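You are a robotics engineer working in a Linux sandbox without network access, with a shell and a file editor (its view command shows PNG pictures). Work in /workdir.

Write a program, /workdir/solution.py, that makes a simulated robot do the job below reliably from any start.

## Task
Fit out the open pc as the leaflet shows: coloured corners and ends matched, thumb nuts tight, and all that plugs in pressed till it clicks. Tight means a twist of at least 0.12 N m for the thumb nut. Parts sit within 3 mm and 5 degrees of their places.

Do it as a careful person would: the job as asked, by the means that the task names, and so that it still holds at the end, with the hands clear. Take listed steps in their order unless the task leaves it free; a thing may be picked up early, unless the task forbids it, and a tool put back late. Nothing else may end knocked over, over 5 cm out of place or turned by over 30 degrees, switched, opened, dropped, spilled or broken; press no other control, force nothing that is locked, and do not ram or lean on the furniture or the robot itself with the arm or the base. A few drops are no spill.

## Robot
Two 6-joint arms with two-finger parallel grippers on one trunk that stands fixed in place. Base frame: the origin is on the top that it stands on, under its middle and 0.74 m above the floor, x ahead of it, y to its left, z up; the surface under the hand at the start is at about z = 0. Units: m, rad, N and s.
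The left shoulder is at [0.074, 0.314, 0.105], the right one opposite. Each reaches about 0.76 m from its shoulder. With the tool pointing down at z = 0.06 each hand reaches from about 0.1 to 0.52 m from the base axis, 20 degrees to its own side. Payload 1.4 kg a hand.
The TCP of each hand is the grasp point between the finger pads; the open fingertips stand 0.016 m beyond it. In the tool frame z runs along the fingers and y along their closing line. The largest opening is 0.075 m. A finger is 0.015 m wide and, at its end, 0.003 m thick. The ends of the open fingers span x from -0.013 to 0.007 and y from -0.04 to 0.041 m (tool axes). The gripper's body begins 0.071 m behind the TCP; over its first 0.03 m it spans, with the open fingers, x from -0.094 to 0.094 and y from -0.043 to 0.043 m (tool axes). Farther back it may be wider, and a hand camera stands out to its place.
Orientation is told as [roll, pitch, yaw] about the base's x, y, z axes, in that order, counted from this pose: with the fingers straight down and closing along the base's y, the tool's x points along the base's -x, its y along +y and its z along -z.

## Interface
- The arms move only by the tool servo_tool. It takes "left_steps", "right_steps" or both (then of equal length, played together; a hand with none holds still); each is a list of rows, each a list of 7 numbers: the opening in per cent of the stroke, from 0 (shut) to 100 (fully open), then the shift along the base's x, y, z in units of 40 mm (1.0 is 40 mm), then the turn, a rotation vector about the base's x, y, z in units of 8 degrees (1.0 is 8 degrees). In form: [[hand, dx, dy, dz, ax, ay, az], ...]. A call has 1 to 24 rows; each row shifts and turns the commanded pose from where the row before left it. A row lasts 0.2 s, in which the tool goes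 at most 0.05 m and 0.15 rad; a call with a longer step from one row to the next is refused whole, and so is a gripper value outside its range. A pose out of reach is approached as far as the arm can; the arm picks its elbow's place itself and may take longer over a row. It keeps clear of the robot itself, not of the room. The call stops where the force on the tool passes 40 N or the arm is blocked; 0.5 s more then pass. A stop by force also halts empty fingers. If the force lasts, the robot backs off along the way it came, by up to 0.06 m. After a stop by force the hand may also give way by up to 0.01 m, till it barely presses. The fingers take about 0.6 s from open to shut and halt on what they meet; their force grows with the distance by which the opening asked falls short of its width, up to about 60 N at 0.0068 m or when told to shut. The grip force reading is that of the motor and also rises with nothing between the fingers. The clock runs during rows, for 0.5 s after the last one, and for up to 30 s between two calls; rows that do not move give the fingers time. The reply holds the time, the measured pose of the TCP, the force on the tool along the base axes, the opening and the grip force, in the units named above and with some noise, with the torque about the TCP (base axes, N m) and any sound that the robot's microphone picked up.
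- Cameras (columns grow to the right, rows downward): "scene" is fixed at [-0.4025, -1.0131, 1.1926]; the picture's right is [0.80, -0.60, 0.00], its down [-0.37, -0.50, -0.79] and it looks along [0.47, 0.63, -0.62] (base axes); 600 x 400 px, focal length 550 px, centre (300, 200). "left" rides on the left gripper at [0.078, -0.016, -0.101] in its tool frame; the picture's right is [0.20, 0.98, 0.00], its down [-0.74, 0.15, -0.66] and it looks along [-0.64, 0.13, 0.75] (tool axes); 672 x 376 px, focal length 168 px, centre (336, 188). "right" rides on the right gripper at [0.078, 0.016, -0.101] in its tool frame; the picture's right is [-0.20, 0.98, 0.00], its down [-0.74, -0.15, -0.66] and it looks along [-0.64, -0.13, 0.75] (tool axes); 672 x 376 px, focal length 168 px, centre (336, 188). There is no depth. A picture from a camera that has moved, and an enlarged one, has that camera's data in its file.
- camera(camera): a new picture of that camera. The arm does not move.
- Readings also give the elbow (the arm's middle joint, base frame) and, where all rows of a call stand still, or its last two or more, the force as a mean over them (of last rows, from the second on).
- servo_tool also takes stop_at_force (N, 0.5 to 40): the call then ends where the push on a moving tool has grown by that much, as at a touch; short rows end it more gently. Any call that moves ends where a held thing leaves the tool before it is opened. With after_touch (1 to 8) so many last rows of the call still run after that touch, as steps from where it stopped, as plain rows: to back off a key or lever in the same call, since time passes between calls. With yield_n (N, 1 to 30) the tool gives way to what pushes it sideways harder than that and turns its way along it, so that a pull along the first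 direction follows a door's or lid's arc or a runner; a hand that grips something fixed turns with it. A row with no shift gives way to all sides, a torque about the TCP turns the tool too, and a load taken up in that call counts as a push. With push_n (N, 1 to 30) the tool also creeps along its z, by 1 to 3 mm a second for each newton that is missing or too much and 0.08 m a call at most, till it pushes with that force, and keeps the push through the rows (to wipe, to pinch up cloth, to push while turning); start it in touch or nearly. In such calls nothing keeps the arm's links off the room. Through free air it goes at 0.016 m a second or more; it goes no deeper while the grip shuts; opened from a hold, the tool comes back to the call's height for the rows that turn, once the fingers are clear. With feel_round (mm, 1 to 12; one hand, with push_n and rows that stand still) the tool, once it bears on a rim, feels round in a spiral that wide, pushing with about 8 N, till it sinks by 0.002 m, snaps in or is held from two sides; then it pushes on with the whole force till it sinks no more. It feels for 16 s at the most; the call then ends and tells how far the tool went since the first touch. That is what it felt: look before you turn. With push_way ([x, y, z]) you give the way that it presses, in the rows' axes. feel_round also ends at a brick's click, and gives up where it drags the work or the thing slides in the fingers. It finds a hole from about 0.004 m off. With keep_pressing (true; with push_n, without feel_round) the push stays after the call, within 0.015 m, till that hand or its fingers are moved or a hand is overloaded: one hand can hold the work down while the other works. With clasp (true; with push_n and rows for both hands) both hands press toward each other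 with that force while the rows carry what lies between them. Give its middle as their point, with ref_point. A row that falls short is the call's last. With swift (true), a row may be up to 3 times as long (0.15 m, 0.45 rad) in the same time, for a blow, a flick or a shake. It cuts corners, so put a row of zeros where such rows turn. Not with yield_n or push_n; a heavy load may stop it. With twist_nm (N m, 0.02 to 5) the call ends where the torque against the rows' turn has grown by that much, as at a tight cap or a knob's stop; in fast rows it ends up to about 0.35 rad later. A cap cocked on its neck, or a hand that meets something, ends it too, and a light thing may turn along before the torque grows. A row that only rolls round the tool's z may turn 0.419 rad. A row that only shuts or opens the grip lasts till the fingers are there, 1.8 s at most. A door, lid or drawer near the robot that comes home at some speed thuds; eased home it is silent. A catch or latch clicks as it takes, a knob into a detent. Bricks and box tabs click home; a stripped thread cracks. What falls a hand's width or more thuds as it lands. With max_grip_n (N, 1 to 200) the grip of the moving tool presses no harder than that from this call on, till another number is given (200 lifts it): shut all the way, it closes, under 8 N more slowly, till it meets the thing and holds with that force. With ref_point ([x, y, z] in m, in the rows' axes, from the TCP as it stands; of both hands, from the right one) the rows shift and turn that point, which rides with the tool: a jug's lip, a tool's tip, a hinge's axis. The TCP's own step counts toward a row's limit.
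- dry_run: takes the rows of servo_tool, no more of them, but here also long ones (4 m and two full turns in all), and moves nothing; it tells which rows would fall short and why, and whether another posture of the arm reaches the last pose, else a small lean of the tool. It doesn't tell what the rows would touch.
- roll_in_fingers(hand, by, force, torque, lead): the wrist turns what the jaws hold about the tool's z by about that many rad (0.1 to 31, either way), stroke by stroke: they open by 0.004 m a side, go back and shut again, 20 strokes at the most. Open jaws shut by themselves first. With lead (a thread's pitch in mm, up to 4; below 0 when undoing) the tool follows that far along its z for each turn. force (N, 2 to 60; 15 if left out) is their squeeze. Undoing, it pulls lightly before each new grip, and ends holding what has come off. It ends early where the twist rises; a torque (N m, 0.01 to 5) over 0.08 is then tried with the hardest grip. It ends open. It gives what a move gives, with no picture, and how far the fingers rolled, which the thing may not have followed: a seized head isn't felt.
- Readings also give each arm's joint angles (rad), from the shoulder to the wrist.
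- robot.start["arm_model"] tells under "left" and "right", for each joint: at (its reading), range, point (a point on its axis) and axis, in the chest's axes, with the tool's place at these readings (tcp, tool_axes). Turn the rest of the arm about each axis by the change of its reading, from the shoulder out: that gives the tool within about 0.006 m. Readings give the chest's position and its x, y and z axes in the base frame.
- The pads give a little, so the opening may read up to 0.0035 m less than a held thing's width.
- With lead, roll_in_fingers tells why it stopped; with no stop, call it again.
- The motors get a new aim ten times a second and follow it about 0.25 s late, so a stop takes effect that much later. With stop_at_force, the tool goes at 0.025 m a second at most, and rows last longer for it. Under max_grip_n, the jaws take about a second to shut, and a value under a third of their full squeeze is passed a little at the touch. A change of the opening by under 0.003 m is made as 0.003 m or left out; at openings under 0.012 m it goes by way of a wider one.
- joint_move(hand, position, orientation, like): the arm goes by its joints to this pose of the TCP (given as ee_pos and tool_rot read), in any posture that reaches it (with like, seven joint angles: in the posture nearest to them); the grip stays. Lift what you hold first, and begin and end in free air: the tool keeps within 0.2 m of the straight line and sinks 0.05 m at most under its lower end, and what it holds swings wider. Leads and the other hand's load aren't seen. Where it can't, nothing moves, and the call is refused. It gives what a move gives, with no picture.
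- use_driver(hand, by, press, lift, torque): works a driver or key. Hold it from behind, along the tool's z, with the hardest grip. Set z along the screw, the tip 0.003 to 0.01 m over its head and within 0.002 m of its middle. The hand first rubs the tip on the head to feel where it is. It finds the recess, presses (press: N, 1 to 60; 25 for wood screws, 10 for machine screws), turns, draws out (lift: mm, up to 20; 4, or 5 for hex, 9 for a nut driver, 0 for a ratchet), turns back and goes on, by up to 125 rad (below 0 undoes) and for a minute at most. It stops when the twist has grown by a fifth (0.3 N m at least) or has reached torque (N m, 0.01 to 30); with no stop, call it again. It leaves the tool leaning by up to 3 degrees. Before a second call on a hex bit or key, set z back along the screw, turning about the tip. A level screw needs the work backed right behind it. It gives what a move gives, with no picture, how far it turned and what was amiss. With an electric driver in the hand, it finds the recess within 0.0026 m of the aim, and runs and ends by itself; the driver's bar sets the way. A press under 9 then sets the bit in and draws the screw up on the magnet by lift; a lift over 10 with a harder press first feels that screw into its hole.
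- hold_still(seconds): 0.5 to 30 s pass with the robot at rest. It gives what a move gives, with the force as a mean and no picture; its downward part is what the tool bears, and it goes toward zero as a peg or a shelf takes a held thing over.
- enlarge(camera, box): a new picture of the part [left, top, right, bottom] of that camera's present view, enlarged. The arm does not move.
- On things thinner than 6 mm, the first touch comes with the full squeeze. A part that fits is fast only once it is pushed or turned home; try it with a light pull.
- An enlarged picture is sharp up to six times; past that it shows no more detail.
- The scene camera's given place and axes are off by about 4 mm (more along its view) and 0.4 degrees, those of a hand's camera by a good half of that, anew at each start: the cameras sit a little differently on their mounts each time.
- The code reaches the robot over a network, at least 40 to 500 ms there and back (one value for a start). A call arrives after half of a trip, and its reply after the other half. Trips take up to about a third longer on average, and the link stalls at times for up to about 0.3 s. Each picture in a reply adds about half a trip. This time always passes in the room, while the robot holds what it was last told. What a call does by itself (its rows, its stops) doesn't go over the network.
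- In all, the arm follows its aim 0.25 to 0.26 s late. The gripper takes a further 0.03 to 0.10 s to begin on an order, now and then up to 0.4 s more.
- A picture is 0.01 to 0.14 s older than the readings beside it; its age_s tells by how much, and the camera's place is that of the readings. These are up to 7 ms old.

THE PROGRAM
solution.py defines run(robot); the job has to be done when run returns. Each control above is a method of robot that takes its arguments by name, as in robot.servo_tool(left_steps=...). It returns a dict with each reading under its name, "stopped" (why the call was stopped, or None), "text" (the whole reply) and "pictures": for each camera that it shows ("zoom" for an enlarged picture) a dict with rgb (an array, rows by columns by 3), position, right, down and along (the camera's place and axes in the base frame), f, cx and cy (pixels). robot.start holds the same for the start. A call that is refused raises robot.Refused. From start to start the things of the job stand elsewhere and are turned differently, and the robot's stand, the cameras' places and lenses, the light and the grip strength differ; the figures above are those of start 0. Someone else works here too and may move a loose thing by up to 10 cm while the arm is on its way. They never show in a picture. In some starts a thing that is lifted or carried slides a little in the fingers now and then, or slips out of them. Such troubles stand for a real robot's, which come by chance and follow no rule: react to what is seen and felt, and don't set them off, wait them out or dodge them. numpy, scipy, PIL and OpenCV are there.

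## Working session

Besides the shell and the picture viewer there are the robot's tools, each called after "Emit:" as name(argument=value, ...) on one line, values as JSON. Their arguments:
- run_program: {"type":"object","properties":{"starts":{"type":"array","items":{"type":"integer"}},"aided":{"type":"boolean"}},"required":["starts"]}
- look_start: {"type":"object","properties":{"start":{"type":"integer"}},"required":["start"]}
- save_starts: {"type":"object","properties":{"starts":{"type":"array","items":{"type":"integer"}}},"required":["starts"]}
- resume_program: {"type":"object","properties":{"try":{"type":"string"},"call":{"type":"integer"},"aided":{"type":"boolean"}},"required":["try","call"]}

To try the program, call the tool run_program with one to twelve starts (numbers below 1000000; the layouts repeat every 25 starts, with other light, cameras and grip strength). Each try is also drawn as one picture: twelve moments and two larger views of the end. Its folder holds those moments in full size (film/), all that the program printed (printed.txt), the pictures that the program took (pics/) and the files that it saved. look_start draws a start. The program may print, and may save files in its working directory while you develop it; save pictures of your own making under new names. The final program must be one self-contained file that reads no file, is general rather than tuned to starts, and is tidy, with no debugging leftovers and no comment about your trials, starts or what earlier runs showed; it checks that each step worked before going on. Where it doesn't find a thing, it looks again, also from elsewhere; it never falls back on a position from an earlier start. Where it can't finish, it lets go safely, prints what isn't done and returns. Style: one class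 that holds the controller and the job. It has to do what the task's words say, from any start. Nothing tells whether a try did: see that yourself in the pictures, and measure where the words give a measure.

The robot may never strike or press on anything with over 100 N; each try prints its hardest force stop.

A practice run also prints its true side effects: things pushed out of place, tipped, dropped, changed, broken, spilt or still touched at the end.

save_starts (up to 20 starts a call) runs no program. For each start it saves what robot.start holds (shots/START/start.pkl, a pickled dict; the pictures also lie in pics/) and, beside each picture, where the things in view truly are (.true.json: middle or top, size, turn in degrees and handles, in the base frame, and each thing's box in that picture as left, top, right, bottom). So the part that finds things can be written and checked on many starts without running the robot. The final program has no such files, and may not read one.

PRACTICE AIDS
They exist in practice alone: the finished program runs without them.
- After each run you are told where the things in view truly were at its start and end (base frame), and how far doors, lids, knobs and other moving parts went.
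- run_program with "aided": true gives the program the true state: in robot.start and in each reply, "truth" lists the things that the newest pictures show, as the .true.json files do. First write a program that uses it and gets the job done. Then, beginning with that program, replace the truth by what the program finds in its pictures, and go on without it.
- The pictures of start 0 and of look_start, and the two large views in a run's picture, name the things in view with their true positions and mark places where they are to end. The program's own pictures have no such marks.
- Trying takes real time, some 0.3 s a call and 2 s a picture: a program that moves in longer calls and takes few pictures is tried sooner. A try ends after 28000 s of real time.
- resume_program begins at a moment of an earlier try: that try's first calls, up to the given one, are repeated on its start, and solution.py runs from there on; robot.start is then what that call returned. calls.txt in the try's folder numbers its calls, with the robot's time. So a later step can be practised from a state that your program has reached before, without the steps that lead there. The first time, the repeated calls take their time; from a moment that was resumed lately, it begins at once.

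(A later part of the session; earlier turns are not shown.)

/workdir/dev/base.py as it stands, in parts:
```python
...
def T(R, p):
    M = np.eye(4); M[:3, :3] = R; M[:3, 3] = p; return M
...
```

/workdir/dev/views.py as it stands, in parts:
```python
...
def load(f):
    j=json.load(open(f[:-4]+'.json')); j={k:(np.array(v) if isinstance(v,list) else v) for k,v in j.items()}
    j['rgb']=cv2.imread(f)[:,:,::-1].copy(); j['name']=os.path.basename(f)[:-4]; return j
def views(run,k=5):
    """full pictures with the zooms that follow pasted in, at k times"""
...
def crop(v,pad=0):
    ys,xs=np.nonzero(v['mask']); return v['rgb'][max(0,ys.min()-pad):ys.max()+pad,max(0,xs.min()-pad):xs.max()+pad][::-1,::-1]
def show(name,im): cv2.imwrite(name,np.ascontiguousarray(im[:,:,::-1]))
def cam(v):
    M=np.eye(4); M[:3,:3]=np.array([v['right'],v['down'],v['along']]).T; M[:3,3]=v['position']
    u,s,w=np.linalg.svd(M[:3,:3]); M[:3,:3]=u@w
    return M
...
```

```bash
mkdir -p /workdir/src; cd /workdir/src; cat > a_head.py <<'EOF'
"""Fits out the open PC as its leaflet shows, with two arms and their hand cameras."""
import heapq
import itertools
import math
from types import SimpleNamespace as Record

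import cv2
import numpy as np
from scipy.spatial import ConvexHull
from scipy.spatial.transform import Rotation

cv2.setNumThreads(1)
MM = 0.001
DEG = math.pi / 180
HANDS = ("left", "right")
SIDE = {"left": 1, "right": -1}


# ---------------------------------------------------------------- poses

def rot_x(a):
    c, s = math.cos(a), math.sin(a)
    return np.array([[1, 0, 0], [0, c, -s], [0, s, c]])


def rot_y(a):
    c, s = math.cos(a), math.sin(a)
    return np.array([[c, 0, s], [0, 1, 0], [-s, 0, c]])


def rot_z(a):
    c, s = math.cos(a), math.sin(a)
    return np.array([[c, -s, 0], [s, c, 0], [0, 0, 1]])


def exp_rot(vector):
    return cv2.Rodrigues(np.asarray(vector, float))[0]


def log_rot(matrix):
    return Rotation.from_matrix(matrix).as_rotvec()


def pose(rotation=None, position=(0, 0, 0)):
    out = np.eye(4)
    if rotation is not None:
        out[:3, :3] = rotation
    out[:3, 3] = position
    return out


def inverse(frame):
    return pose(frame[:3, :3].T, -frame[:3, :3].T @ frame[:3, 3])


def apply(frame, points):
    return np.asarray(points) @ frame[:3, :3].T + frame[:3, 3]


def shifted(frame, shift):
    return pose(frame[:3, :3], frame[:3, 3] + shift)


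def nudged(frame, step):
    """The frame after a small step (turn, shift) in its own axes."""
    return frame @ pose(exp_rot(step[:3]), step[3:])


def gap(start, end):
    """The step (turn, shift) in start's axes that leads to end."""
    between = inverse(start) @ end
    return np.r_[log_rot(between[:3, :3]), between[:3, 3]]


def unit(vector):
    vector = np.asarray(vector, float)
    return vector / np.maximum(np.linalg.norm(vector, axis=-1, keepdims=True), 1e-12)


def length(vector):
    return float(np.linalg.norm(vector))


def wrap(angle):
    return (angle + math.pi) % (2 * math.pi) - math.pi


UP = np.array([0.0, 0.0, 1.0])
DOWNWARD = np.diag([-1.0, 1.0, -1.0])

EOF
cat > b_solids.py <<'EOF'

# ---------------------------------------------------------------- shapes

# Paints: log brightness against the table, two log colour ratios, and how far each may stray.
PAINTS = {
    "any": (0.0, 0.0, 0.0, 9.0, 9.0),
    "table": (0.0, 0.0, 0.0, 0.7, 0.14),
    "black": (-1.35, 0.0, 0.0, 0.55, 0.2),
    "slate": (-0.6, 0.0, 0.0, 0.6, 0.14),
    "metal": (-0.1, 0.0, 0.0, 0.9, 0.25),
    "white": (0.1, 0.03, -0.05, 0.55, 0.2),
    "green": (-0.9, -0.6, -0.42, 0.55, 0.35),
    "blue": (-0.6, -0.55, 0.6, 0.7, 0.38),
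    "red": (-0.7, 1.0, 0.0, 0.6, 0.42),
    "purple": (-0.7, 0.33, 0.65, 0.6, 0.27),
    "yellow": (-0.1, 0.28, -1.1, 0.65, 0.45),
    "ochre": (-0.5, 0.22, -0.65, 0.55, 0.3),
    "pink": (-0.15, 0.4, 0.05, 0.6, 0.17),
}
PAINT_NAMES = list(PAINTS)
PAINT_TABLE = np.array(list(PAINTS.values()), np.float32)


def hull(paint, points):
    """A convex solid from its corners in mm: its planes and the edges between them."""
    points = np.asarray(points, float) * MM
    found = ConvexHull(points)
    planes, face = [], []
    for equation in found.equations:
        same = [i for i, p in enumerate(planes) if p[:3] @ equation[:3] > 1 - 1e-7]
        face.append(same[0] if same else len(planes))
        if not same:
            planes.append(equation)
    edges = [(*np.delete(found.simplices[i], k), face[i], face[j])
             for i, near in enumerate(found.neighbors) for k, j in enumerate(near)
             if i < j and face[i] != face[j]]
    return Record(paint=PAINT_NAMES.index(paint), points=points, planes=np.array(planes),
                  edges=np.array(edges))


def box(paint, xs, ys, zs):
    return [hull(paint, list(itertools.product(xs, ys, zs)))]


def rod(paint, x, y, rings, sides=16, axis=2):
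    """A round solid through (x, y) from rings of (height, radius), along z or another axis."""
    turn = np.arange(sides) * 2 * math.pi / sides
    points = [(x + r * math.cos(t), y + r * math.sin(t), z) for z, r in rings for t in turn]
    return [hull(paint, np.array(points)[:, {0: [2, 0, 1], 1: [0, 2, 1], 2: [0, 1, 2]}[axis]])]


def prism(paint, corners, zs):
    return [hull(paint, [(x, y, z) for x, y in corners for z in zs])]


def walls(paint, xs, ys, zs, thick):
    """An open frame with these outer bounds."""
    (x0, x1), (y0, y1) = xs, ys
    return (box(paint, (x0, x0 + thick), ys, zs) + box(paint, (x1 - thick, x1), ys, zs)
            + box(paint, xs, (y0, y0 + thick), zs) + box(paint, xs, (y1 - thick, y1), zs))


def body(solids):
    """Solids joined into one rigid shape, with flat tables of their edges."""
    points = np.concatenate([s.points for s in solids])
    return Record(
        solids=solids, low=points.min(0), high=points.max(0),
        ends=np.concatenate([s.points[s.edges[:, :2]] for s in solids]),
        normals=np.concatenate([s.planes[s.edges[:, 2:], :3] for s in solids]),
        owner=np.concatenate([np.full(len(s.edges), i) for i, s in enumerate(solids)]),
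        corners=np.array([list(itertools.product(*zip(s.points.min(0), s.points.max(0))))
                          for s in solids]))

EOF
cat > d_vision.py <<'EOF'

# ---------------------------------------------------------------- seeing shapes

def project(view, points):
    """Pixels (from the picture's corner) of points given in the camera's axes."""
    depth = np.maximum(points[..., 2:], 1e-3)
    return points[..., :2] / depth * view.f + view.centre


def rays(view, pixels):
    flat = (np.asarray(pixels, float) - view.centre) / view.f
    return np.concatenate([flat, np.ones(flat.shape[:-1] + (1,))], -1)


def sample(image, pixels):
    """The image's values at rows of pixels."""
    at = (pixels - 0.5).astype(np.float32)
    return cv2.remap(image, at[..., 0], at[..., 1], cv2.INTER_LINEAR, borderMode=cv2.BORDER_REPLICATE)


def tones(rgb, white):
    """Log brightness and log colour ratios, all zero for the table's own grey."""
    scaled = np.log(rgb / white.astype(np.float32) + 0.08) - np.float32(math.log(1.08))
    red, green, blue = scaled[..., 0], scaled[..., 1], scaled[..., 2]
    return np.stack([(red + green + blue) / 3, red - green, blue - green], -1)


def likeness(tone, paint):
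    """How well tones match a paint, from 0 to 1."""
    spec = PAINT_TABLE[paint]
    off = ((tone[..., 0] - spec[..., 0]) / spec[..., 3]) ** 2
    off += ((tone[..., 1] - spec[..., 1]) ** 2 + (tone[..., 2] - spec[..., 2]) ** 2) / spec[..., 4] ** 2
    return 1 / (1 + (off / 3) ** 2)


def cast(view, scene, pixels):
    """What the pixels see of a scene, a list of (shape, its pose in the camera's axes)."""
    direction = rays(view, pixels)
    count = len(direction)
    hit = Record(depth=np.full(count, np.inf), thing=np.full(count, -1), solid=np.full(count, -1),
                 paint=np.zeros(count, int), normal=np.zeros((count, 3)))
    for index, (shape, frame) in enumerate(scene):
        eye = inverse(frame)[:3, 3]
        local = direction @ frame[:3, :3]
        corners = apply(frame, shape.corners)
        flat = project(view, corners)
        low, high = flat.min(1), flat.max(1)
        inside = ((pixels[:, 0] >= low[:, :1]) & (pixels[:, 0] <= high[:, :1])
                  & (pixels[:, 1] >= low[:, 1:]) & (pixels[:, 1] <= high[:, 1:]))
        for k in np.nonzero(inside.any(1) & (corners[..., 2].max(1) > 0))[0]:
            chosen, solid = np.nonzero(inside[k])[0], shape.solids[k]
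            slope = local[chosen] @ solid.planes[:, :3].T
            slope[np.abs(slope) < 1e-12] = 1e-12
            reach = -(solid.planes[:, :3] @ eye + solid.planes[:, 3]) / slope
            entry = np.where(slope < 0, reach, -np.inf)
            near, far = entry.max(1), np.where(slope > 0, reach, np.inf).min(1)
            won = (near <= far) & (near > 0) & (near < hit.depth[chosen])
            chosen = chosen[won]
            hit.depth[chosen], hit.thing[chosen], hit.solid[chosen] = near[won], index, k
            hit.paint[chosen] = solid.paint
            hit.normal[chosen] = solid.planes[entry[won].argmax(1), :3] @ frame[:3, :3].T
    return hit


def outline(view, scene, most=500, spacing=7.0):
    """Points on the edges of the scene's first shape that show in the view, with the paints beside them."""
    shape, frame = scene[0]
    ends = apply(frame, shape.ends)
    normals = shape.normals @ frame[:3, :3].T
    facing = np.einsum("eij,ej->ei", normals, unit(ends.mean(1))) < 0
    smooth = np.einsum("ej,ej->e", normals[:, 0], normals[:, 1]) > 0.8
    wanted = np.where(smooth, facing[:, 0] != facing[:, 1], facing.any(1))
    index = np.nonzero(wanted & (ends[..., 2].max(1) > 0.02))[0]
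    flat = project(view, np.concatenate([ends[index, :, :2], np.maximum(ends[index, :, 2:], 0.02)], -1))
    counts = np.minimum(np.linalg.norm(flat[:, 1] - flat[:, 0], axis=1) / spacing, 400)
    counts = (counts + (index * 0.618) % 1).astype(int)
    edge = np.repeat(index, counts)
    part = (np.arange(len(edge)) - np.repeat(np.cumsum(counts) - counts, counts) + 0.5) / np.repeat(counts, counts)
    points = ends[edge, 0] + part[:, None] * (ends[edge, 1] - ends[edge, 0])
    pixels = project(view, points)
    keep = np.nonzero((points[:, 2] > 0.02) & (pixels > 5).all(1) & (pixels < view.size - 5).all(1))[0]
    keep = keep[::max(1, len(keep) // (3 * most))]
    edge, points, pixels = edge[keep], points[keep], pixels[keep]
    along = unit(project(view, points + 1e-4 * unit(ends[edge, 1] - ends[edge, 0])) - pixels)
    across = along[:, ::-1] * [1, -1]
    hit = cast(view, scene, np.concatenate([pixels + k * across for k in (-2.5, -0.3, 0.3, 2.5)]))
    depth, thing, solid, paint = (a.reshape(4, -1) for a in (hit.depth, hit.thing, hit.solid, hit.paint))
    normal = hit.normal.reshape(4, -1, 3)
    level = np.abs(depth[1:3] - points[:, 2]) < 1.5 * MM
    seen = ((thing[1:3] == 0) & (solid[1:3] == shape.owner[edge]) & level).any(0)
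    seen &= (depth[1:3] > points[:, 2] - 1.5 * MM).all(0)
    plain = (paint[0] == paint[1]) & (paint[2] == paint[3])
    crease = (normal[1] * normal[2]).sum(1) < 0.7
    keep = np.nonzero(seen & plain & ((paint[1] != paint[2]) | crease))[0]
    if len(keep) > most:
        keep = keep[np.linspace(0, len(keep) - 1, most).astype(int)]
    return Record(local=apply(inverse(frame), points[keep]), pixels=pixels[keep], across=across[keep],
                  along=along[keep], paints=paint[1:3, keep].T, edge=edge[keep])


def find_edges(view, marks, reach, most=4):
    """For each outline point the likeliest picture edges across it: their offsets and merits."""
    steps = np.arange(-reach - 4, reach + 5)
    line = marks.pixels[:, None] + steps[:, None] * marks.across[:, None]
    profile = sum(sample(view.rgb, line + k * marks.along[:, None]) for k in (-2.0, 0.0, 2.0)) / 3
    slope = np.linalg.norm(profile[:, 5:-3] - profile[:, 3:-5], axis=2)
    before = tones((profile[:, 1:-7] + profile[:, 2:-6]) / 2, view.white)
    after = tones((profile[:, 6:-2] + profile[:, 7:-1]) / 2, view.white)
    change = after - before
    contrast = np.minimum(np.linalg.norm(change, axis=2), 2.5 * slope / (profile[:, 4:-4].mean(2) + 12))
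    first, second = marks.paints[:, :1], marks.paints[:, 1:]
    merit = contrast ** 2 / (contrast ** 2 + 0.15 ** 2) * likeness(before, first) * likeness(after, second)
    expected = PAINT_TABLE[second, :3] - PAINT_TABLE[first, :3]
    expected[..., 0] *= np.abs(expected[..., 0]) > 0.7
    size = np.linalg.norm(expected, axis=2)
    agree = (change * expected).sum(2) / (size + 1e-6) / (np.linalg.norm(change, axis=2) + 1e-6)
    known = (first > 0) & (second > 0) & (size > 0.3)
    merit *= np.where(known, np.clip(0.25 + 1.5 * agree, 0.03, 1), 1)
    peak = np.zeros(slope.shape, bool)
    peak[:, 1:-1] = (slope[:, 1:-1] >= slope[:, :-2]) & (slope[:, 1:-1] > slope[:, 2:])
    merit *= peak & (line[:, 4:-4] > 2).all(2) & (line[:, 4:-4] < view.size - 2).all(2)
    best = np.clip(np.argsort(-merit, 1)[:, :most], 1, slope.shape[1] - 2)
    left, mid, right = (np.take_along_axis(slope, best + k, 1) for k in (-1, 0, 1))
    offset = best - reach + np.clip(0.5 * (left - right) / np.minimum(left - 2 * mid + right, -1e-6), -0.5, 0.5)
    return offset, np.take_along_axis(merit, best, 1)


def edge_motion(view, frame, marks):
    """Pixels that each outline point moves across its edge per step of the shape in its own axes."""
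    points = apply(frame, marks.local)
    depth = points[:, 2:]
    pull = np.c_[marks.across, -(marks.across * points[:, :2]).sum(1, keepdims=True) / depth] * view.f / depth
    pull = pull @ frame[:3, :3]
    return np.c_[np.cross(marks.local, pull), pull]


def fit(views, shape, guess, spread, others=(), rounds=3, most=400):
    """Lays a shape's edges on those of the views.

    guess is its pose and spread the covariance of a step from there; others are shapes with poses
    that may hide it or lie behind it. Gives the pose, what the views tell of it, and the share of
    its edges that were found."""
    prior = np.linalg.inv(spread)
    frame, doubt = guess, spread
    out = Record(pose=guess, information=np.zeros((6, 6)), found=0.0, count=0)
    for turn in range(rounds):
        rows, offsets, merits = [], [], []
        for view in views:
            to_camera = inverse(view.pose)
            scene = [(s, to_camera @ f) for s, f in [(shape, frame), *others]]
            marks = outline(view, scene, most)
            if len(marks.edge) < 6:
                continue
            motion = edge_motion(view, scene[0][1], marks)
            sway = np.sqrt(np.einsum("ni,ij,nj->n", motion, doubt, motion))
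            reach = int(np.clip(2.5 * np.percentile(sway, 80) + 3, 6, 70))
            offset, merit = find_edges(view, marks, reach, 6)
            rows.append(motion)
            offsets.append(offset)
            merits.append(merit)
        if not rows:
            return out
        motion, offset, merit = np.concatenate(rows), np.concatenate(offsets), np.concatenate(merits)
        step, information, found = settle(motion, offset, merit, prior, gap(guess, frame), doubt, turn == 0)
        frame = nudged(frame, step)
        out = Record(pose=frame, information=information, found=found, count=len(motion))
        if turn > 0 and np.abs(motion @ step).max() < 1.0:
            break
        moved = np.outer(step, step) * 0.1
        doubt = np.linalg.inv(prior + information / 25) + moved
    return out


def settle(motion, offset, merit, prior, drift, doubt, search):
    """The step that brings most outline points onto good edges, tried from several beginnings."""
    sway = math.sqrt(np.einsum("ni,ij,nj->", motion, doubt, motion) / len(motion))
    steps = np.zeros((1, 6))
    if search and sway > 1.5:
        root = np.linalg.cholesky(doubt)
        _, modes = np.linalg.eigh(root.T @ motion.T @ motion @ root)
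        grid = np.linspace(-2.6, 2.6, int(np.clip(2.2 * sway, 7, 27)) // 2 * 2 + 1)
        trial = np.array(list(itertools.product(grid, grid))) @ (root @ modes[:, -2:]).T
        some = slice(None, None, max(1, len(motion) // 150))
        miss = offset[some] - (trial @ motion[some].T)[..., None]
        score = (merit[some] / (1 + (miss / max(2.0, 0.25 * sway)) ** 2)).max(2).mean(1)
        score = score.reshape(len(grid), -1).astype(np.float32)
        tops = np.nonzero((score >= cv2.dilate(score, np.ones((3, 3)))).ravel())[0]
        steps = np.r_[steps, trial[tops[np.argsort(-score.ravel()[tops])[:4]]]]
    share = min(1.0, 40 / len(motion))
    width = max(0.4 * sway, 2.0)
    for _ in range(16):
        miss = offset - (steps @ motion.T)[..., None]
        pull = merit * np.exp(-0.5 * (miss / width) ** 2)
        total = pull.sum(2) + 0.12
        weight = pull.sum(2) / total * share / width ** 2
        target = (pull * miss).sum(2) / total * share / width ** 2
        information = (motion.T * weight[:, None]) @ motion
        slope = target @ motion - (steps + drift) @ prior
        steps = steps + np.linalg.solve(information + prior, slope[..., None])[..., 0]
        width = max(0.75 * width, 1.0)
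    miss = offset - (steps @ motion.T)[..., None]
    found = (merit * np.exp(-0.5 * (miss / 1.5) ** 2)).max(2).mean(1)
    best = np.argmax(found - 0.004 * np.einsum("si,ij,sj->s", steps + drift, prior, steps + drift))
    return steps[best], information[best], float(found[best])

EOF
cat > c_models.py <<'EOF'

STUDS = [(50 + 38 * i, 45 + 38 * j) for i in (1, -1) for j in (1, -1)]


def pc_shape():
    """The case and its board, in mm: x away from the robot, y to the left."""
    solids = walls("black", (-110, 110), (-143, 143), (0, 34), 3)
    solids += box("metal", (-107, 107), (-140, 140), (0, 4))
    solids += box("green", (-104, 104), (-58, 138), (10, 12))
    solids += box("blue", (-28, -20), (22, 115), (12, 20))
    solids += box("white", (-80.5, -72.5), (77.7, 110.7), (12, 20))
    solids += box("ochre", (33, 67), (28, 62), (12, 19))
    solids += prism("yellow", [(33, 78), (17, 78), (17, 62)], (12, 12.3))
    for i, j in itertools.product((1, -1), (1, -1)):
        solids += box("black", (50 + 19.5 * i, 50 + 22.5 * i), (45 + 13 * j, 45 + 22.5 * j), (12, 21.5))
        solids += box("black", (50 + 13 * i, 50 + 22.5 * i), (45 + 19.5 * j, 45 + 22.5 * j), (12, 21.5))
    for x, y in [(5 + 11.1 * k, 100) for k in range(9)] + [(-56.3, 73.4 + 12.05 * k) for k in range(4)]:
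        solids += rod("metal", x, y, [(12, 3), (18.8, 3)], 12)
    for x, y in STUDS:
        solids += rod("ochre", x, y, [(12, 3.8), (26.5, 3.8)], 12)
        solids += rod("metal", x, y, [(26.5, 2.3), (38, 2.3), (40, 1.2)], 12)
    for y in (-21, -47):
        solids += box("black", (-48, 93.5), (y - 4.3, y + 4.3), (12, 20))
        solids += box("white", (93.5, 99), (y - 4.5, y + 4.5), (12, 23.6))
    for y in (-83, -119):
        solids += walls("black", (-104, 2), (y - 8, y + 8), (4, 28), 2.5)
        solids += box("yellow", (2, 5), (y - 8, y + 8), (4, 28))
    solids += walls("metal", (11.5, 104), (-129.3, -72.2), (4, 20), 3)
    solids += walls("black", (18, 82), (111.2, 134.1), (12, 28), 3)
    solids += walls("black", (-97, -60), (-52.7, -15.7), (12, 18.2), 3)
    return body(solids)

EOF
cd ../dev; cat > lib.py <<'EOF'
import glob,sys,pickle,json,os
for f in sorted(glob.glob('/workdir/src/[a-f]_*.py')): exec(compile(open(f).read(),f,'exec'))
sys.path.insert(0,'/workdir/dev')
import views as VW
np.set_printoptions(precision=2,suppress=True,linewidth=170)
def mkview(p,C=None,white=None):
    rgb=p['rgb'].astype(np.float32)
    return Record(rgb=cv2.GaussianBlur(rgb,(0,0),0.7),raw=p['rgb'],f=p['f'],centre=np.array([p['cx'],p['cy']]),size=np.array(rgb.shape[1::-1]),pose=VW.cam(p) if C is None else C,white=np.array([125,128,135.]) if white is None else np.array(white,float),name=p.get('name'))
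def draw(view,scene,most=3000,im=None,gamma=0.7,spacing=3):
    im=(255*(view.raw/255.)**gamma).astype(np.uint8) if im is None else im
    sc=[(s,inverse(view.pose)@f) for s,f in scene]
    m=outline(view,sc,most,spacing)
    for p in m.pixels: im[int(p[1]),int(p[0])]=(255,0,255)
    return im
def sig(r,t): return np.diag(np.r_[np.ones(3)*r*DEG,np.ones(3)*t*MM]**2)
def fitdims(make,items,iters=4,reach=8,verbose=True,s0=1.5,fixpose=False):
    """items: list of [views, pose, others]; fits plane offsets + poses; prints suggested boxes"""
    shape=make()
    base=[s for s in shape.solids]; 
    # parameters per solid: scale/shift in the 3 axes (6 numbers: lo/hi offsets)
    lo=np.array([s.points.min(0) for s in base]); hi=np.array([s.points.max(0) for s in base]); lo0,hi0=lo.copy(),hi.copy()
    for it in range(iters):
        sol=[hull(PAINT_NAMES[s.paint],(lo[k]+(s.points-lo0[k])/(hi0[k]-lo0[k])*(hi[k]-lo[k]))/MM) for k,s in enumerate(base)]
        shape=body(sol); S=len(sol); N=6*S+6*len(items); J=[];O=[];Mr=[]
        for n,(vs,P,others) in enumerate(items):
            for v in vs:
                sc=[(s,inverse(v.pose)@f) for s,f in [(shape,P)]+list(others)]
                m=outline(v,sc,4000,4)
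                if len(m.edge)<3: continue
                mo=edge_motion(v,sc[0][1],m); o,me=find_edges(v,m,reach if it<2 else 5,4)
                k=shape.owner[m.edge]; t=(m.local-lo[k])/(hi[k]-lo[k]); j=np.zeros((len(k),N)); r=np.arange(len(k))
                for a in range(3): j[r,6*k+a]=mo[:,3+a]*(1-t[:,a]); j[r,6*k+3+a]=mo[:,3+a]*t[:,a]
                j[:,6*S+6*n:6*S+6*n+6]=mo; J.append(j);O.append(o);Mr.append(me)
        J=np.vstack(J);O=np.vstack(O);Mr=np.vstack(Mr)
        pr=np.r_[np.ones(6*S)/(s0*MM)**2*10,np.tile(1/np.diag(sig(3,5))*(1e8 if fixpose else 1),len(items))]; drift=np.r_[np.c_[lo-lo0,hi-hi0].ravel(),np.zeros(6*len(items))]
        x=np.zeros(N); w=3.0 if it<2 else 1.5
        for _ in range(8):
            miss=O-(J@x)[:,None]; pull=Mr*np.exp(-.5*(miss/w)**2); tot=pull.sum(1)+.12
            H=(J.T*(pull.sum(1)/tot/w**2))@J; x+=np.linalg.solve(H+np.diag(pr),J.T@((pull*miss).sum(1)/tot/w**2)-pr*(x+drift)); w=max(.8*w,1)
        d=x[:6*S].reshape(S,6); lo+=d[:,:3]; hi+=d[:,3:]; hi=np.maximum(hi,lo+0.1*MM)
        for n,itm in enumerate(items): itm[1]=nudged(itm[1],x[6*S+6*n:6*S+6*n+6])
    info=np.diag(H)[:6*S].reshape(S,6); print('found',(Mr*np.exp(-.5*(miss/1.5)**2)).max(1).mean())
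    if verbose:
      for k,s in enumerate(base):
        f=lambda a,b,c: ('%.1f'%(a/MM)+('[%+.1f]'%((a-b)/MM) if abs(a-b)>.25*MM else '')) if c>1/(0.2*MM)**2 else '?'
        print(k,PAINT_NAMES[s.paint],' '.join('(%s,%s)'%(f(lo[k,a],lo0[k,a],info[k,a]),f(hi[k,a],hi0[k,a],info[k,3+a])) for a in range(3)))
    return shape
EOF
cat > /tmp/f.py <<'EOF'
exec(open('/workdir/dev/lib.py').read())
import time
t=time.time(); PC=pc_shape(); print(time.time()-t)
C=pickle.load(open('/workdir/dev/pc_cams2.pkl','rb'))
fs=sorted(glob.glob('/workdir/runs/007_start0/pics/*.png'))[3:43]
items=[]
for i in range(4):
    vs=[mkview(VW.load(f),C[i]) for f in fs[10*i+1:10*i+10]]
    t=time.time(); r=fit(vs,PC,np.eye(4),sig(0.5,1)); print(r.found,r.count,gap(np.eye(4),r.pose)*[57,57,57,1e3,1e3,1e3],time.time()-t)
    items.append([vs,r.pose,[]])
sh=fitdims(pc_shape,items)
V=VW.views('/workdir/runs/007_start0',5)
for i in (1,3):
    v=mkview(V[i],C[i]); V[i]['rgb']=draw(v,[(sh,items[i][1])],20000); VW.show(f'/tmp/{"ab"[i//2]}.png',VW.crop(V[i]))
EOF
python3 /tmp/f.py
```

```text
0.02708721160888672
0.3855301356978527 3600 [-0.59  0.29 -0.05  0.52  0.01  0.45] 0.1964430809020996
0.3977849422115838 3588 [-0.01 -0.05  0.    0.36  0.08 -0.21] 0.23468422889709473
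0.3192253332318847 3600 [-0.15  0.01  0.07 -0.17  0.08  0.04] 0.2585105895996094
0.3271411158640421 3600 [-0.07  0.04  0.06  0.84 -0.54 -0.28] 0.404099702835083
found 0.518489690589631
0 black (-110.4[-0.4],-108.1[-1.1]) (?,?) (2.3[+2.3],33.8)
1 black (107.5[+0.5],110.3[+0.3]) (?,?) (?,33.6[-0.4])
2 black (?,?) (-143.9[-0.9],-141.4[-1.4]) (?,33.6[-0.4])
3 black (?,?) (140.4[+0.4],142.9) (-0.2,33.6[-0.4])
4 metal (-105.4[+1.6],107.3[+0.3]) (-139.5[+0.5],?) (?,6.4[+2.4])
5 green (-103.6[+0.4],103.5[-0.5]) (-57.7[+0.3],137.3[-0.7]) (10.8[+0.8],11.8)
6 blue (-27.1[+0.9],-19.5[+0.5]) (22.1,115.7[+0.7]) (12.3[+0.3],19.8)
7 white (-79.4[+1.1],-71.7[+0.8]) (78.5[+0.8],111.6[+0.9]) (11.4[-0.6],19.8)
8 ochre (33.1,67.5[+0.5]) (27.5[-0.5],61.9) (11.8,18.8)
9 yellow (17.0,33.5[+0.5]) (61.5[-0.5],78.0) (11.9,12.0[-0.3])
10 black (68.7[-0.8],73.4[+0.9]) (58.2,67.2[-0.3]) (11.9,20.8[-0.7])
11 black (63.5[+0.5],72.6) (63.6[-0.9],67.0[-0.5]) (?,21.6)
12 black (68.7[-0.8],73.4[+0.9]) (22.9[+0.4],31.7[-0.3]) (?,20.7[-0.8])
13 black (63.3[+0.3],72.6) (22.4,25.6) (11.8,21.7)
14 black (28.0[+0.5],29.7[-0.8]) (57.8,?) (11.8,21.7)
15 black (28.1[+0.6],37.3[+0.3]) (65.5[+1.0],67.0[-0.5]) (?,21.7)
16 black (28.0[+0.5],29.7[-0.8]) (?,31.7[-0.3]) (11.8,21.7)
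17 black (28.0[+0.5],37.1) (22.4,25.5) (?,21.7)
18 metal (2.1,8.2) (96.9,103.1) (?,18.5[-0.3])
19 metal (13.2,19.2) (96.9,103.1) (?,18.5[-0.3])
20 metal (24.2,30.3) (96.9,103.0) (?,18.5[-0.3])
21 metal (35.2,41.4) (97.0,103.0) (11.9,18.5[-0.3])
22 metal (46.3,52.5) (97.0,103.0) (?,18.5[-0.3])
23 metal (57.3,63.6) (97.0,103.1) (?,18.5[-0.3])
24 metal (68.3[-0.3],74.6) (96.9,103.0) (?,18.5[-0.3])
25 metal (79.4[-0.3],85.6) (96.9,103.0) (?,18.5[-0.3])
26 metal (90.8,96.4[-0.4]) (97.0,103.1) (?,18.7)
27 metal (-59.2,-53.3) (70.9[+0.5],76.9[+0.5]) (?,18.6)
28 metal (-59.2,-53.2) (82.9[+0.4],88.9[+0.5]) (?,18.5[-0.3])
29 metal (-59.1,-53.2) (95.0[+0.5],100.9[+0.4]) (?,18.5[-0.3])
30 metal (-59.1,-53.4) (106.9[+0.4],112.9[+0.3]) (?,18.7)
31 ochre (83.6[-0.6],91.6) (78.1[-1.1],86.5[-0.3]) (11.9,27.5[+1.0])
32 metal (85.3[-0.4],90.8[+0.5]) (79.9[-0.8],85.0[-0.3]) (?,40.3[+0.3])
33 ochre (83.7[-0.5],92.4[+0.6]) (2.7[-0.5],11.2[+0.4]) (11.8,26.6)
34 metal (85.4[-0.3],90.6[+0.3]) (4.4[-0.3],9.6[+0.3]) (26.8[+0.3],40.3[+0.3])
35 ochre (8.5[+0.3],16.9[+1.1]) (78.1[-1.1],86.7) (11.7[-0.3],26.5)
36 metal (10.1[+0.4],15.3[+1.0]) (79.8[-0.9],85.0[-0.3]) (26.8[+0.3],40.1)
37 ochre (8.4,16.5[+0.7]) (2.9[-0.3],11.2[+0.4]) (?,27.4[+0.9])
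38 metal (9.9,15.2[+0.9]) (4.4[-0.3],9.6[+0.3]) (?,40.2)
39 black (-48.2,92.4[-1.1]) (-25.2,-16.0[+0.7]) (11.8,19.8)
40 white (92.4[-1.1],98.4[-0.6]) (-25.0[+0.5],-16.4) (12.4[+0.4],23.4)
41 black (-48.2,92.4[-1.1]) (-51.3,-42.2[+0.5]) (11.8,19.8)
42 white (92.3[-1.2],98.3[-0.7]) (-51.1[+0.4],-42.4) (12.4[+0.4],23.5)
43 black (-104.4[-0.4],-101.3) (?,?) (?,27.8)
44 black (-0.1[+0.4],1.4[-0.6]) (-91.1,?) (?,27.8)
45 black (-104.3[-0.3],1.1[-0.9]) (-90.8,-89.3[-0.8]) (?,28.2)
46 black (?,1.3[-0.7]) (-76.3[+1.2],-74.6[+0.4]) (?,27.9)
47 yellow (1.4[-0.6],4.2[-0.8]) (-90.9,-75.0) (?,27.8)
48 black (-104.4[-0.4],-101.2[+0.3]) (?,?) (?,?)
49 black (-0.2[+0.3],1.4[-0.6]) (?,?) (?,27.8)
50 black (?,1.4[-0.6]) (-127.1,-125.5[-1.0]) (?,28.2)
51 black (?,1.3[-0.7]) (-112.5[+1.0],-110.7[+0.3]) (?,27.9)
52 yellow (1.4[-0.6],4.3[-0.7]) (-127.0,-111.2) (?,27.8)
53 metal (11.0[-0.5],12.7[-1.8]) (-129.6[-0.3],-72.3) (?,19.8)
54 metal (102.4[+1.4],104.1) (?,?) (?,19.3[-0.7])
55 metal (?,?) (-132.0[-2.7],-126.2) (?,18.6[-1.4])
56 metal (?,103.6[-0.4]) (-75.9[-0.7],-72.3) (?,19.7[-0.3])
57 black (18.6[+0.6],20.3[-0.7]) (?,134.3) (11.9,27.8)
58 black (80.1[+1.1],81.6[-0.4]) (111.9[+0.7],134.0) (?,28.2)
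59 black (18.7[+0.7],82.0) (112.1[+0.9],113.8[-0.4]) (11.7[-0.3],27.8)
60 black (18.7[+0.7],?) (130.2[-0.9],134.3) (13.4[+1.4],27.7[-0.3])
61 black (-97.0,-93.8) (?,-15.8) (?,18.3)
62 black (-63.2,-59.8) (-52.2[+0.5],?) (12.0,17.7[-0.5])
63 black (?,-61.0[-1.0]) (-51.6[+1.1],-50.3[-0.6]) (11.9,18.4)
64 black (-96.9,-59.9) (-16.7[+2.0],-15.1[+0.6]) (11.8,17.8[-0.4])
```

View /tmp/b.png

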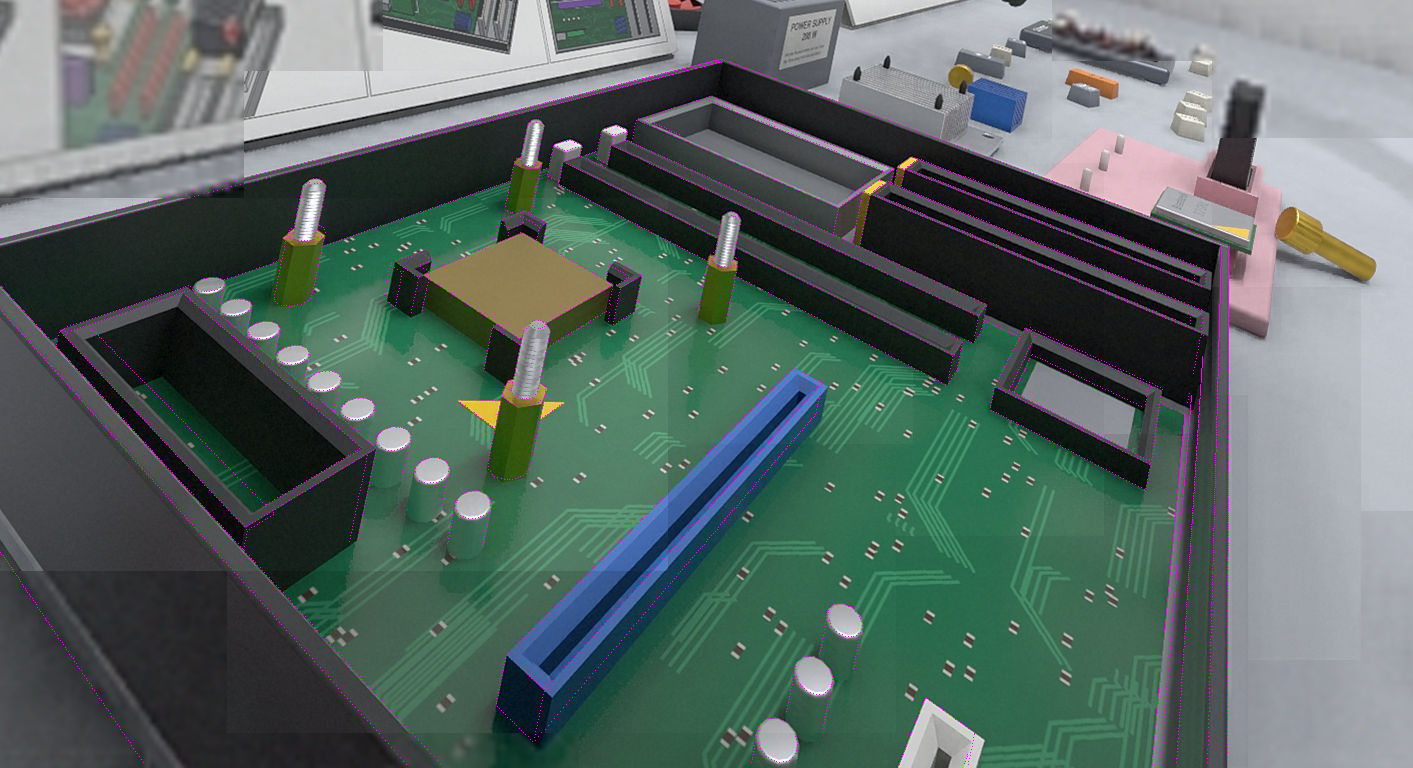

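```bash
cd /workdir/src; cat > c_models.py <<'EOF'

SIGNS = list(itertools.product((1, -1), (1, -1)))
SOCKET = (50.1, 44.6)
STUDS = [(SOCKET[0] + 37.5 * i, SOCKET[1] + 37.5 * j) for i, j in SIGNS]


def span(middle, half):
    return middle - half, middle + half


def pc_shape():
    """The case and its board, in mm: x away from the robot, y to the left."""
    x, y = SOCKET
    solids = walls("black", (-110, 110), (-143, 143), (0, 33.8), 2.5)
    solids += box("metal", (-107.5, 107.5), (-140.5, 140.5), (0, 4))
    solids += box("green", (-103.3, 103.3), (-57.5, 137), (10.4, 12))
    solids += box("blue", (-27, -19.4), (22, 115.4), (12, 20))
    solids += box("white", (-79.2, -71.5), (78.3, 111.3), (12, 20))
    solids += box("ochre", span(x, 17.1), span(y, 17.1), (12, 19))
    solids += prism("yellow", [(33.3, 77.7), (17, 77.7), (17, 61.4)], (12, 12.2))
    for i, j in SIGNS:
        solids += box("black", (x + 19.3 * i, x + 22.3 * i), (y + 13.2 * j, y + 22.3 * j), (12, 21.8))
        solids += box("black", (x + 13.2 * i, x + 22.3 * i), (y + 19.3 * j, y + 22.3 * j), (12, 21.8))
    for x, y in [(5.1 + 11 * k, 99.7) for k in range(9)] + [(-56.1, 73.7 + 12 * k) for k in range(4)]:
        solids += rod("metal", x, y, [(12, 3.05), (18.7, 3.05)], 12)
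    for x, y in STUDS:
        solids += rod("ochre", x, y, [(12, 4.15), (26.8, 4.15)], 12)
        solids += rod("metal", x, y, [(26.8, 2.55), (38.5, 2.55), (40.3, 1.3)], 12)
    for y in (-20.8, -46.7):
        solids += box("black", (-48, 92.1), span(y, 4.3), (12, 20))
        solids += box("white", (92.1, 98.1), span(y, 4.3), (12, 23.6))
    for y in (-82.7, -118.7):
        solids += walls("black", (-104.1, 1.4), span(y, 8), (4, 28), 1.6)
        solids += box("yellow", (1.4, 4.2), span(y, 8), (4, 28))
    solids += walls("metal", (11, 103.6), (-129.2, -72.1), (4, 20), 1.7)
    solids += walls("black", (18.6, 81.6), (111.7, 133.9), (12, 28), 1.7)
    solids += walls("black", (-96.7, -59.7), (-52.4, -15.4), (12, 18.2), 1.7)
    return body(solids)


# The parts, each turned as it sits in the PC, with its origin under its middle.

def processor_shape():
    return body(box("green", (-19, 19), (-19, 19), (0, 1.6)) + box("metal", (-17, 17), (-17, 17), (1.6, 5))
                + prism("yellow", [(-16, 16), (-3, 16), (-16, 3)], (5, 5.1)))


def large_sink_shape():
    solids = box("metal", (-45, 45), (-45, 45), (3, 6))
    for k in range(14):
        solids += box("metal", (-28, 28), span(-27 + 54 * k / 13, 1), (6, 27))
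    for i, j in SIGNS:
        solids += rod("any", 37.5 * i, 37.5 * j, [(6, 3.5), (6.1, 3.5)])
        solids += rod("black", 23 * i, 23 * j, [(27, 2), (32, 2), (35, 0.7)], 12)
    return body(solids)


def nut_shape():
    return body(rod("yellow", 0, 0, [(0, 5.5), (26, 5.5)], 24) + rod("yellow", 0, 0, [(26, 8.5), (38, 8.5)], 24))


def cooler_fan_shape():
    solids = box("black", (-28, 28), (-28, 28), (0, 15))
    solids += rod("any", 0, 0, [(-0.1, 26), (15.1, 26)], 32) + rod("red", 0, 0, [(-0.2, 10), (15.2, 10)], 24)
    return body(solids)


def case_fan_shape():
    solids = box("black", (-28, 28), (-7.5, 7.5), (0, 56))
    solids += rod("any", 0, 28, [(-7.6, 26), (7.6, 26)], 32, 1) + rod("white", 0, 28, [(-7.7, 10), (7.7, 10)], 24, 1)
    return body(solids)


def small_sink_shape():
    solids = box("blue", (-15, 15), (-15, 15), (0, 3))
    for k in range(7):
        solids += box("blue", (-15, 15), span(-13.8 + 4.6 * k, 1.2), (3, 20))
    return body(solids)


def memory_shape():
    return body(box("red", (-66, 52), (-3.5, 3.5), (7, 36)) + box("white", (52, 66), (-3.5, 3.5), (7, 36))
                + box("yellow", (-66, 66), (-0.8, 0.8), (0, 7)))


def graphics_shape():
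    return body(box("black", (-0.8, 0.8), (-65, 67), (8, 62)) + box("purple", (-14, -0.8), (-63, 45), (9, 61))
                + box("metal", (-16, 2), (67, 68), (8, 65)) + box("yellow", (-0.8, 0.8), (-42, 44), (0, 8))
                + rod("black", -7, 35, [(-14.1, 20), (-14, 20)], 24, 0) + rod("metal", -7, 35, [(-14.2, 7), (-14.1, 7)], 16, 0))


def network_shape():
    return body(box("green", (-0.8, 0.8), (-33, 42), (8, 50)) + box("green", (-13, -0.8), (-29, 15), (12, 46))
                + box("metal", (-16, 2), (42, 43), (8, 57)) + box("yellow", (-0.8, 0.8), (-13, 13), (0, 8))
                + box("metal", (-14, -0.8), (22, 42), (10, 26)))


def drive_shape():
    return body(box("metal", (-50, 50), (-5, 5), (0, 72)) + box("black", (-50, 28), (-5, 5), (72, 75))
                + box("yellow", (28, 50), (-5, 5), (72, 75)))


def supply_shape():
    solids = box("slate", (-42.5, 42.5), (-25, 25), (0, 55))
    for k in range(10):
        solids += box("black", span(-31.5 + 7 * k, 1.7), (-17, 17), (55, 55.1))
    solids += box("white", (-32, 32), (25, 25.1), (12, 43))
    return body(solids)

EOF
cd ../dev; cat > pf.py <<'EOF'
exec(open('/workdir/dev/lib.py').read())
R8='/workdir/runs/008_start0/pics/%03d_zoom.png'
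def P(x,y,z,yaw,R=None): return pose(rot_z(yaw*DEG)@(np.eye(3) if R is None else R),(x,y,z))
def cen(shape,M):
    c=(shape.low+shape.high)/2; return M@pose(None,-c)
SETS=dict(processor=(processor_shape,P(.266,-.085,.0225,-4),[6,9,13]),
 large=(large_sink_shape,P(.41,-.112,.0175,0),[16,20,24]),
 casefan=(case_fan_shape,P(.254,-.191,.036,-4),[27,31,35]),
 supply=(supply_shape,P(.524,-.192,.0275,87),[38,42,46,71,75,78]),
 nut=(nut_shape,P(.42,-.264,.0075,101,rot_y(83*DEG)),[49,53,57]),
 small=(small_sink_shape,P(.383,-.207,.01,-1),[60,64,68]),
 fan=(cooler_fan_shape,P(.616,-.173,.0075,65),[71,75]),
 memory=(memory_shape,P(.256,.425,.029,-93),[83,87,91]),
 graphics=(graphics_shape,P(.352,.421,.043,-3),[94,98,102,105,119]),
 drive=(drive_shape,P(.4,.418,.046,-93),[109,112,116]),
 network=(network_shape,P(.573,.384,.0075,0,rot_z(98*DEG)@rot_y(-90*DEG)),[123,126,133]))
if __name__=='__main__':
  ims=[]
  for n in sys.argv[1:]:
    mk,M,ids=SETS[n]; sh=mk(); M=cen(sh,M); items=[]
    for i in ids:
        v=mkview(VW.load(R8%i),white=(125,122,124) if i<80 else (100,105,112))
        r=fit([v],sh,M,sig(2.5,7),rounds=4); items.append([[v],r.pose,[]]); print(n,i,round(r.found,2),gap(M,r.pose)*[57,57,57,1e3,1e3,1e3])
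    s2=fitdims(mk,items,iters=6,reach=12)
    for (v,),p,_ in items[:4]: ims.append(draw(v,[(s2,p)],spacing=2)[::-1,::-1])
  while len(ims)%3: ims.append(0*ims[0])
  VW.show('/tmp/a.png',np.vstack([np.hstack(ims[i:i+3]) for i in range(0,len(ims),3)]))
EOF
python3 pf.py processor large casefan nut small
```

```text
processor 6 0.43 [-2.    0.12  1.1  -1.96  3.21  5.54]
processor 9 0.48 [-1.71 -1.96 -0.12  2.86  6.15  1.39]
processor 13 0.5 [ 1.41 -0.15  1.48 -0.43  4.2   3.04]
found 0.6917607121458798
0 green (-18.4[+0.6],18.7[-0.3]) (-18.9,18.6[-0.4]) (-0.1,1.7)
1 metal (-16.9,17.3[+0.3]) (-17.5[-0.5],17.1) (1.9[+0.3],4.6[-0.4])
2 yellow (-16.3[-0.3],-3.4[-0.4]) (3.4[+0.4],16.3[+0.3]) (4.9,5.2)
large 16 0.59 [ 2.59 -0.22  1.58  2.52  2.54  3.48]
large 20 0.62 [ 0.82 -0.43  1.46  2.58  5.27  6.09]
large 24 0.52 [-0.53 -0.49  1.89  1.31  1.3   6.41]
found 0.6522642815740426
0 metal (-44.7[+0.3],44.9) (-44.9,47.1[+2.1]) (2.6[-0.4],5.5[-0.5])
1 metal (-27.9,28.1) (-28.1,-25.9) (5.7[-0.3],27.6[+0.6])
2 metal (-27.9,28.0) (-24.0,-21.7) (?,27.6[+0.6])
3 metal (-28.0,28.0) (-19.8,-17.6) (?,27.6[+0.6])
4 metal (-28.0,28.0) (-15.7,-13.4) (5.8,27.6[+0.6])
5 metal (-28.0,28.0) (-11.5,-9.3) (?,27.6[+0.6])
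6 metal (-28.0,28.0) (-7.4,-5.2) (5.4[-0.6],27.6[+0.6])
7 metal (-28.0,28.0) (-3.2,-1.1) (5.7[-0.3],27.6[+0.6])
8 metal (-28.0,28.0) (0.9,3.1) (5.8,27.6[+0.6])
9 metal (-28.1,28.0) (5.1,7.2) (5.9,27.6[+0.6])
10 metal (-28.1,28.0) (9.2,11.4) (5.8,27.6[+0.6])
11 metal (-28.2,28.0) (13.4,15.5) (?,27.6[+0.6])
12 metal (-28.2,27.9) (17.5,19.7) (?,27.7[+0.7])
13 metal (-28.1,28.0) (21.7,23.8) (?,27.7[+0.7])
14 metal (-28.1,28.0) (25.8,27.9) (5.7[-0.3],27.7[+0.7])
15 any (?,?) (?,?) (?,?)
16 black (20.6[-0.4],24.5[-0.5]) (20.5[-0.5],24.4[-0.6]) (26.8,34.6[-0.4])
17 any (34.0,41.2) (-41.1,-33.8) (5.4[-0.6],5.5[-0.6])
18 black (20.6[-0.4],24.6[-0.4]) (-24.5[+0.5],-20.5[+0.5]) (25.9[-1.1],34.7[-0.3])
19 any (-41.1,-33.9) (33.7[-0.3],40.9) (5.8,5.9)
20 black (-24.5[+0.5],-20.7[+0.3]) (20.5[-0.5],24.4[-0.6]) (?,34.8)
21 any (-41.1,-34.0) (-41.0,-33.8) (5.9,6.0)
22 black (-24.5[+0.5],-20.6[+0.4]) (-24.2[+0.8],-21.0) (?,34.7[-0.3])
casefan 27 0.04 [-1.74 -0.86 -0.32  2.16  0.31  1.48]
casefan 31 0.11 [ 1.87  2.02  0.5  -1.19  0.61 -1.39]
casefan 35 0.05 [-1.76  0.22  0.09  3.91  0.87 -1.26]
found 0.07519116982946171
0 black (-27.7[+0.3],28.1) (-7.5,7.2[-0.3]) (0.3[+0.3],56.1)
1 any (-26.4[-0.4],26.0) (?,7.6) (?,53.8)
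2 white (?,10.0) (?,8.0[+0.3]) (17.8,?)
nut 49 0.64 [ 0.09  3.72 -2.09  1.94 -5.01 -1.93]
nut 53 0.69 [-0.21  1.73  0.33 -0.67 -6.08 -1.53]
nut 57 0.55 [-0.45  1.16 -0.3  -0.6  -2.95 -0.11]
found 0.6521536575017169
0 yellow (-5.2[+0.3],5.7) (-5.6,5.5) (0.1,25.8)
1 yellow (-8.9[-0.4],8.4) (-8.6,8.7) (26.3[+0.3],37.8)
small 60 0.56 [ 0.08 -0.36  1.78  1.57  2.84  0.59]
small 64 0.5 [-0.21 -0.49  1.46  3.98  3.09  2.91]
small 68 0.5 [-0.04 -0.99  1.46  2.23  1.38  1.5 ]
found 0.48898370115502926
0 blue (-15.1,15.0) (-15.1,15.1) (0.1,3.1)
1 blue (-15.0,15.0) (-15.0,-12.7) (3.4[+0.4],20.0)
2 blue (-15.0,15.0) (-10.4,-8.1) (?,20.0)
3 blue (-15.0,15.0) (-5.8,-3.4) (?,20.0)
4 blue (-15.0,15.0) (-1.2,1.2) (?,20.0)
5 blue (-15.0,15.0) (3.4,5.8) (?,20.0)
6 blue (-15.0,15.0) (8.1,10.4) (?,19.9)
7 blue (-15.0,15.0) (12.7,15.0) (3.0,19.9)
```

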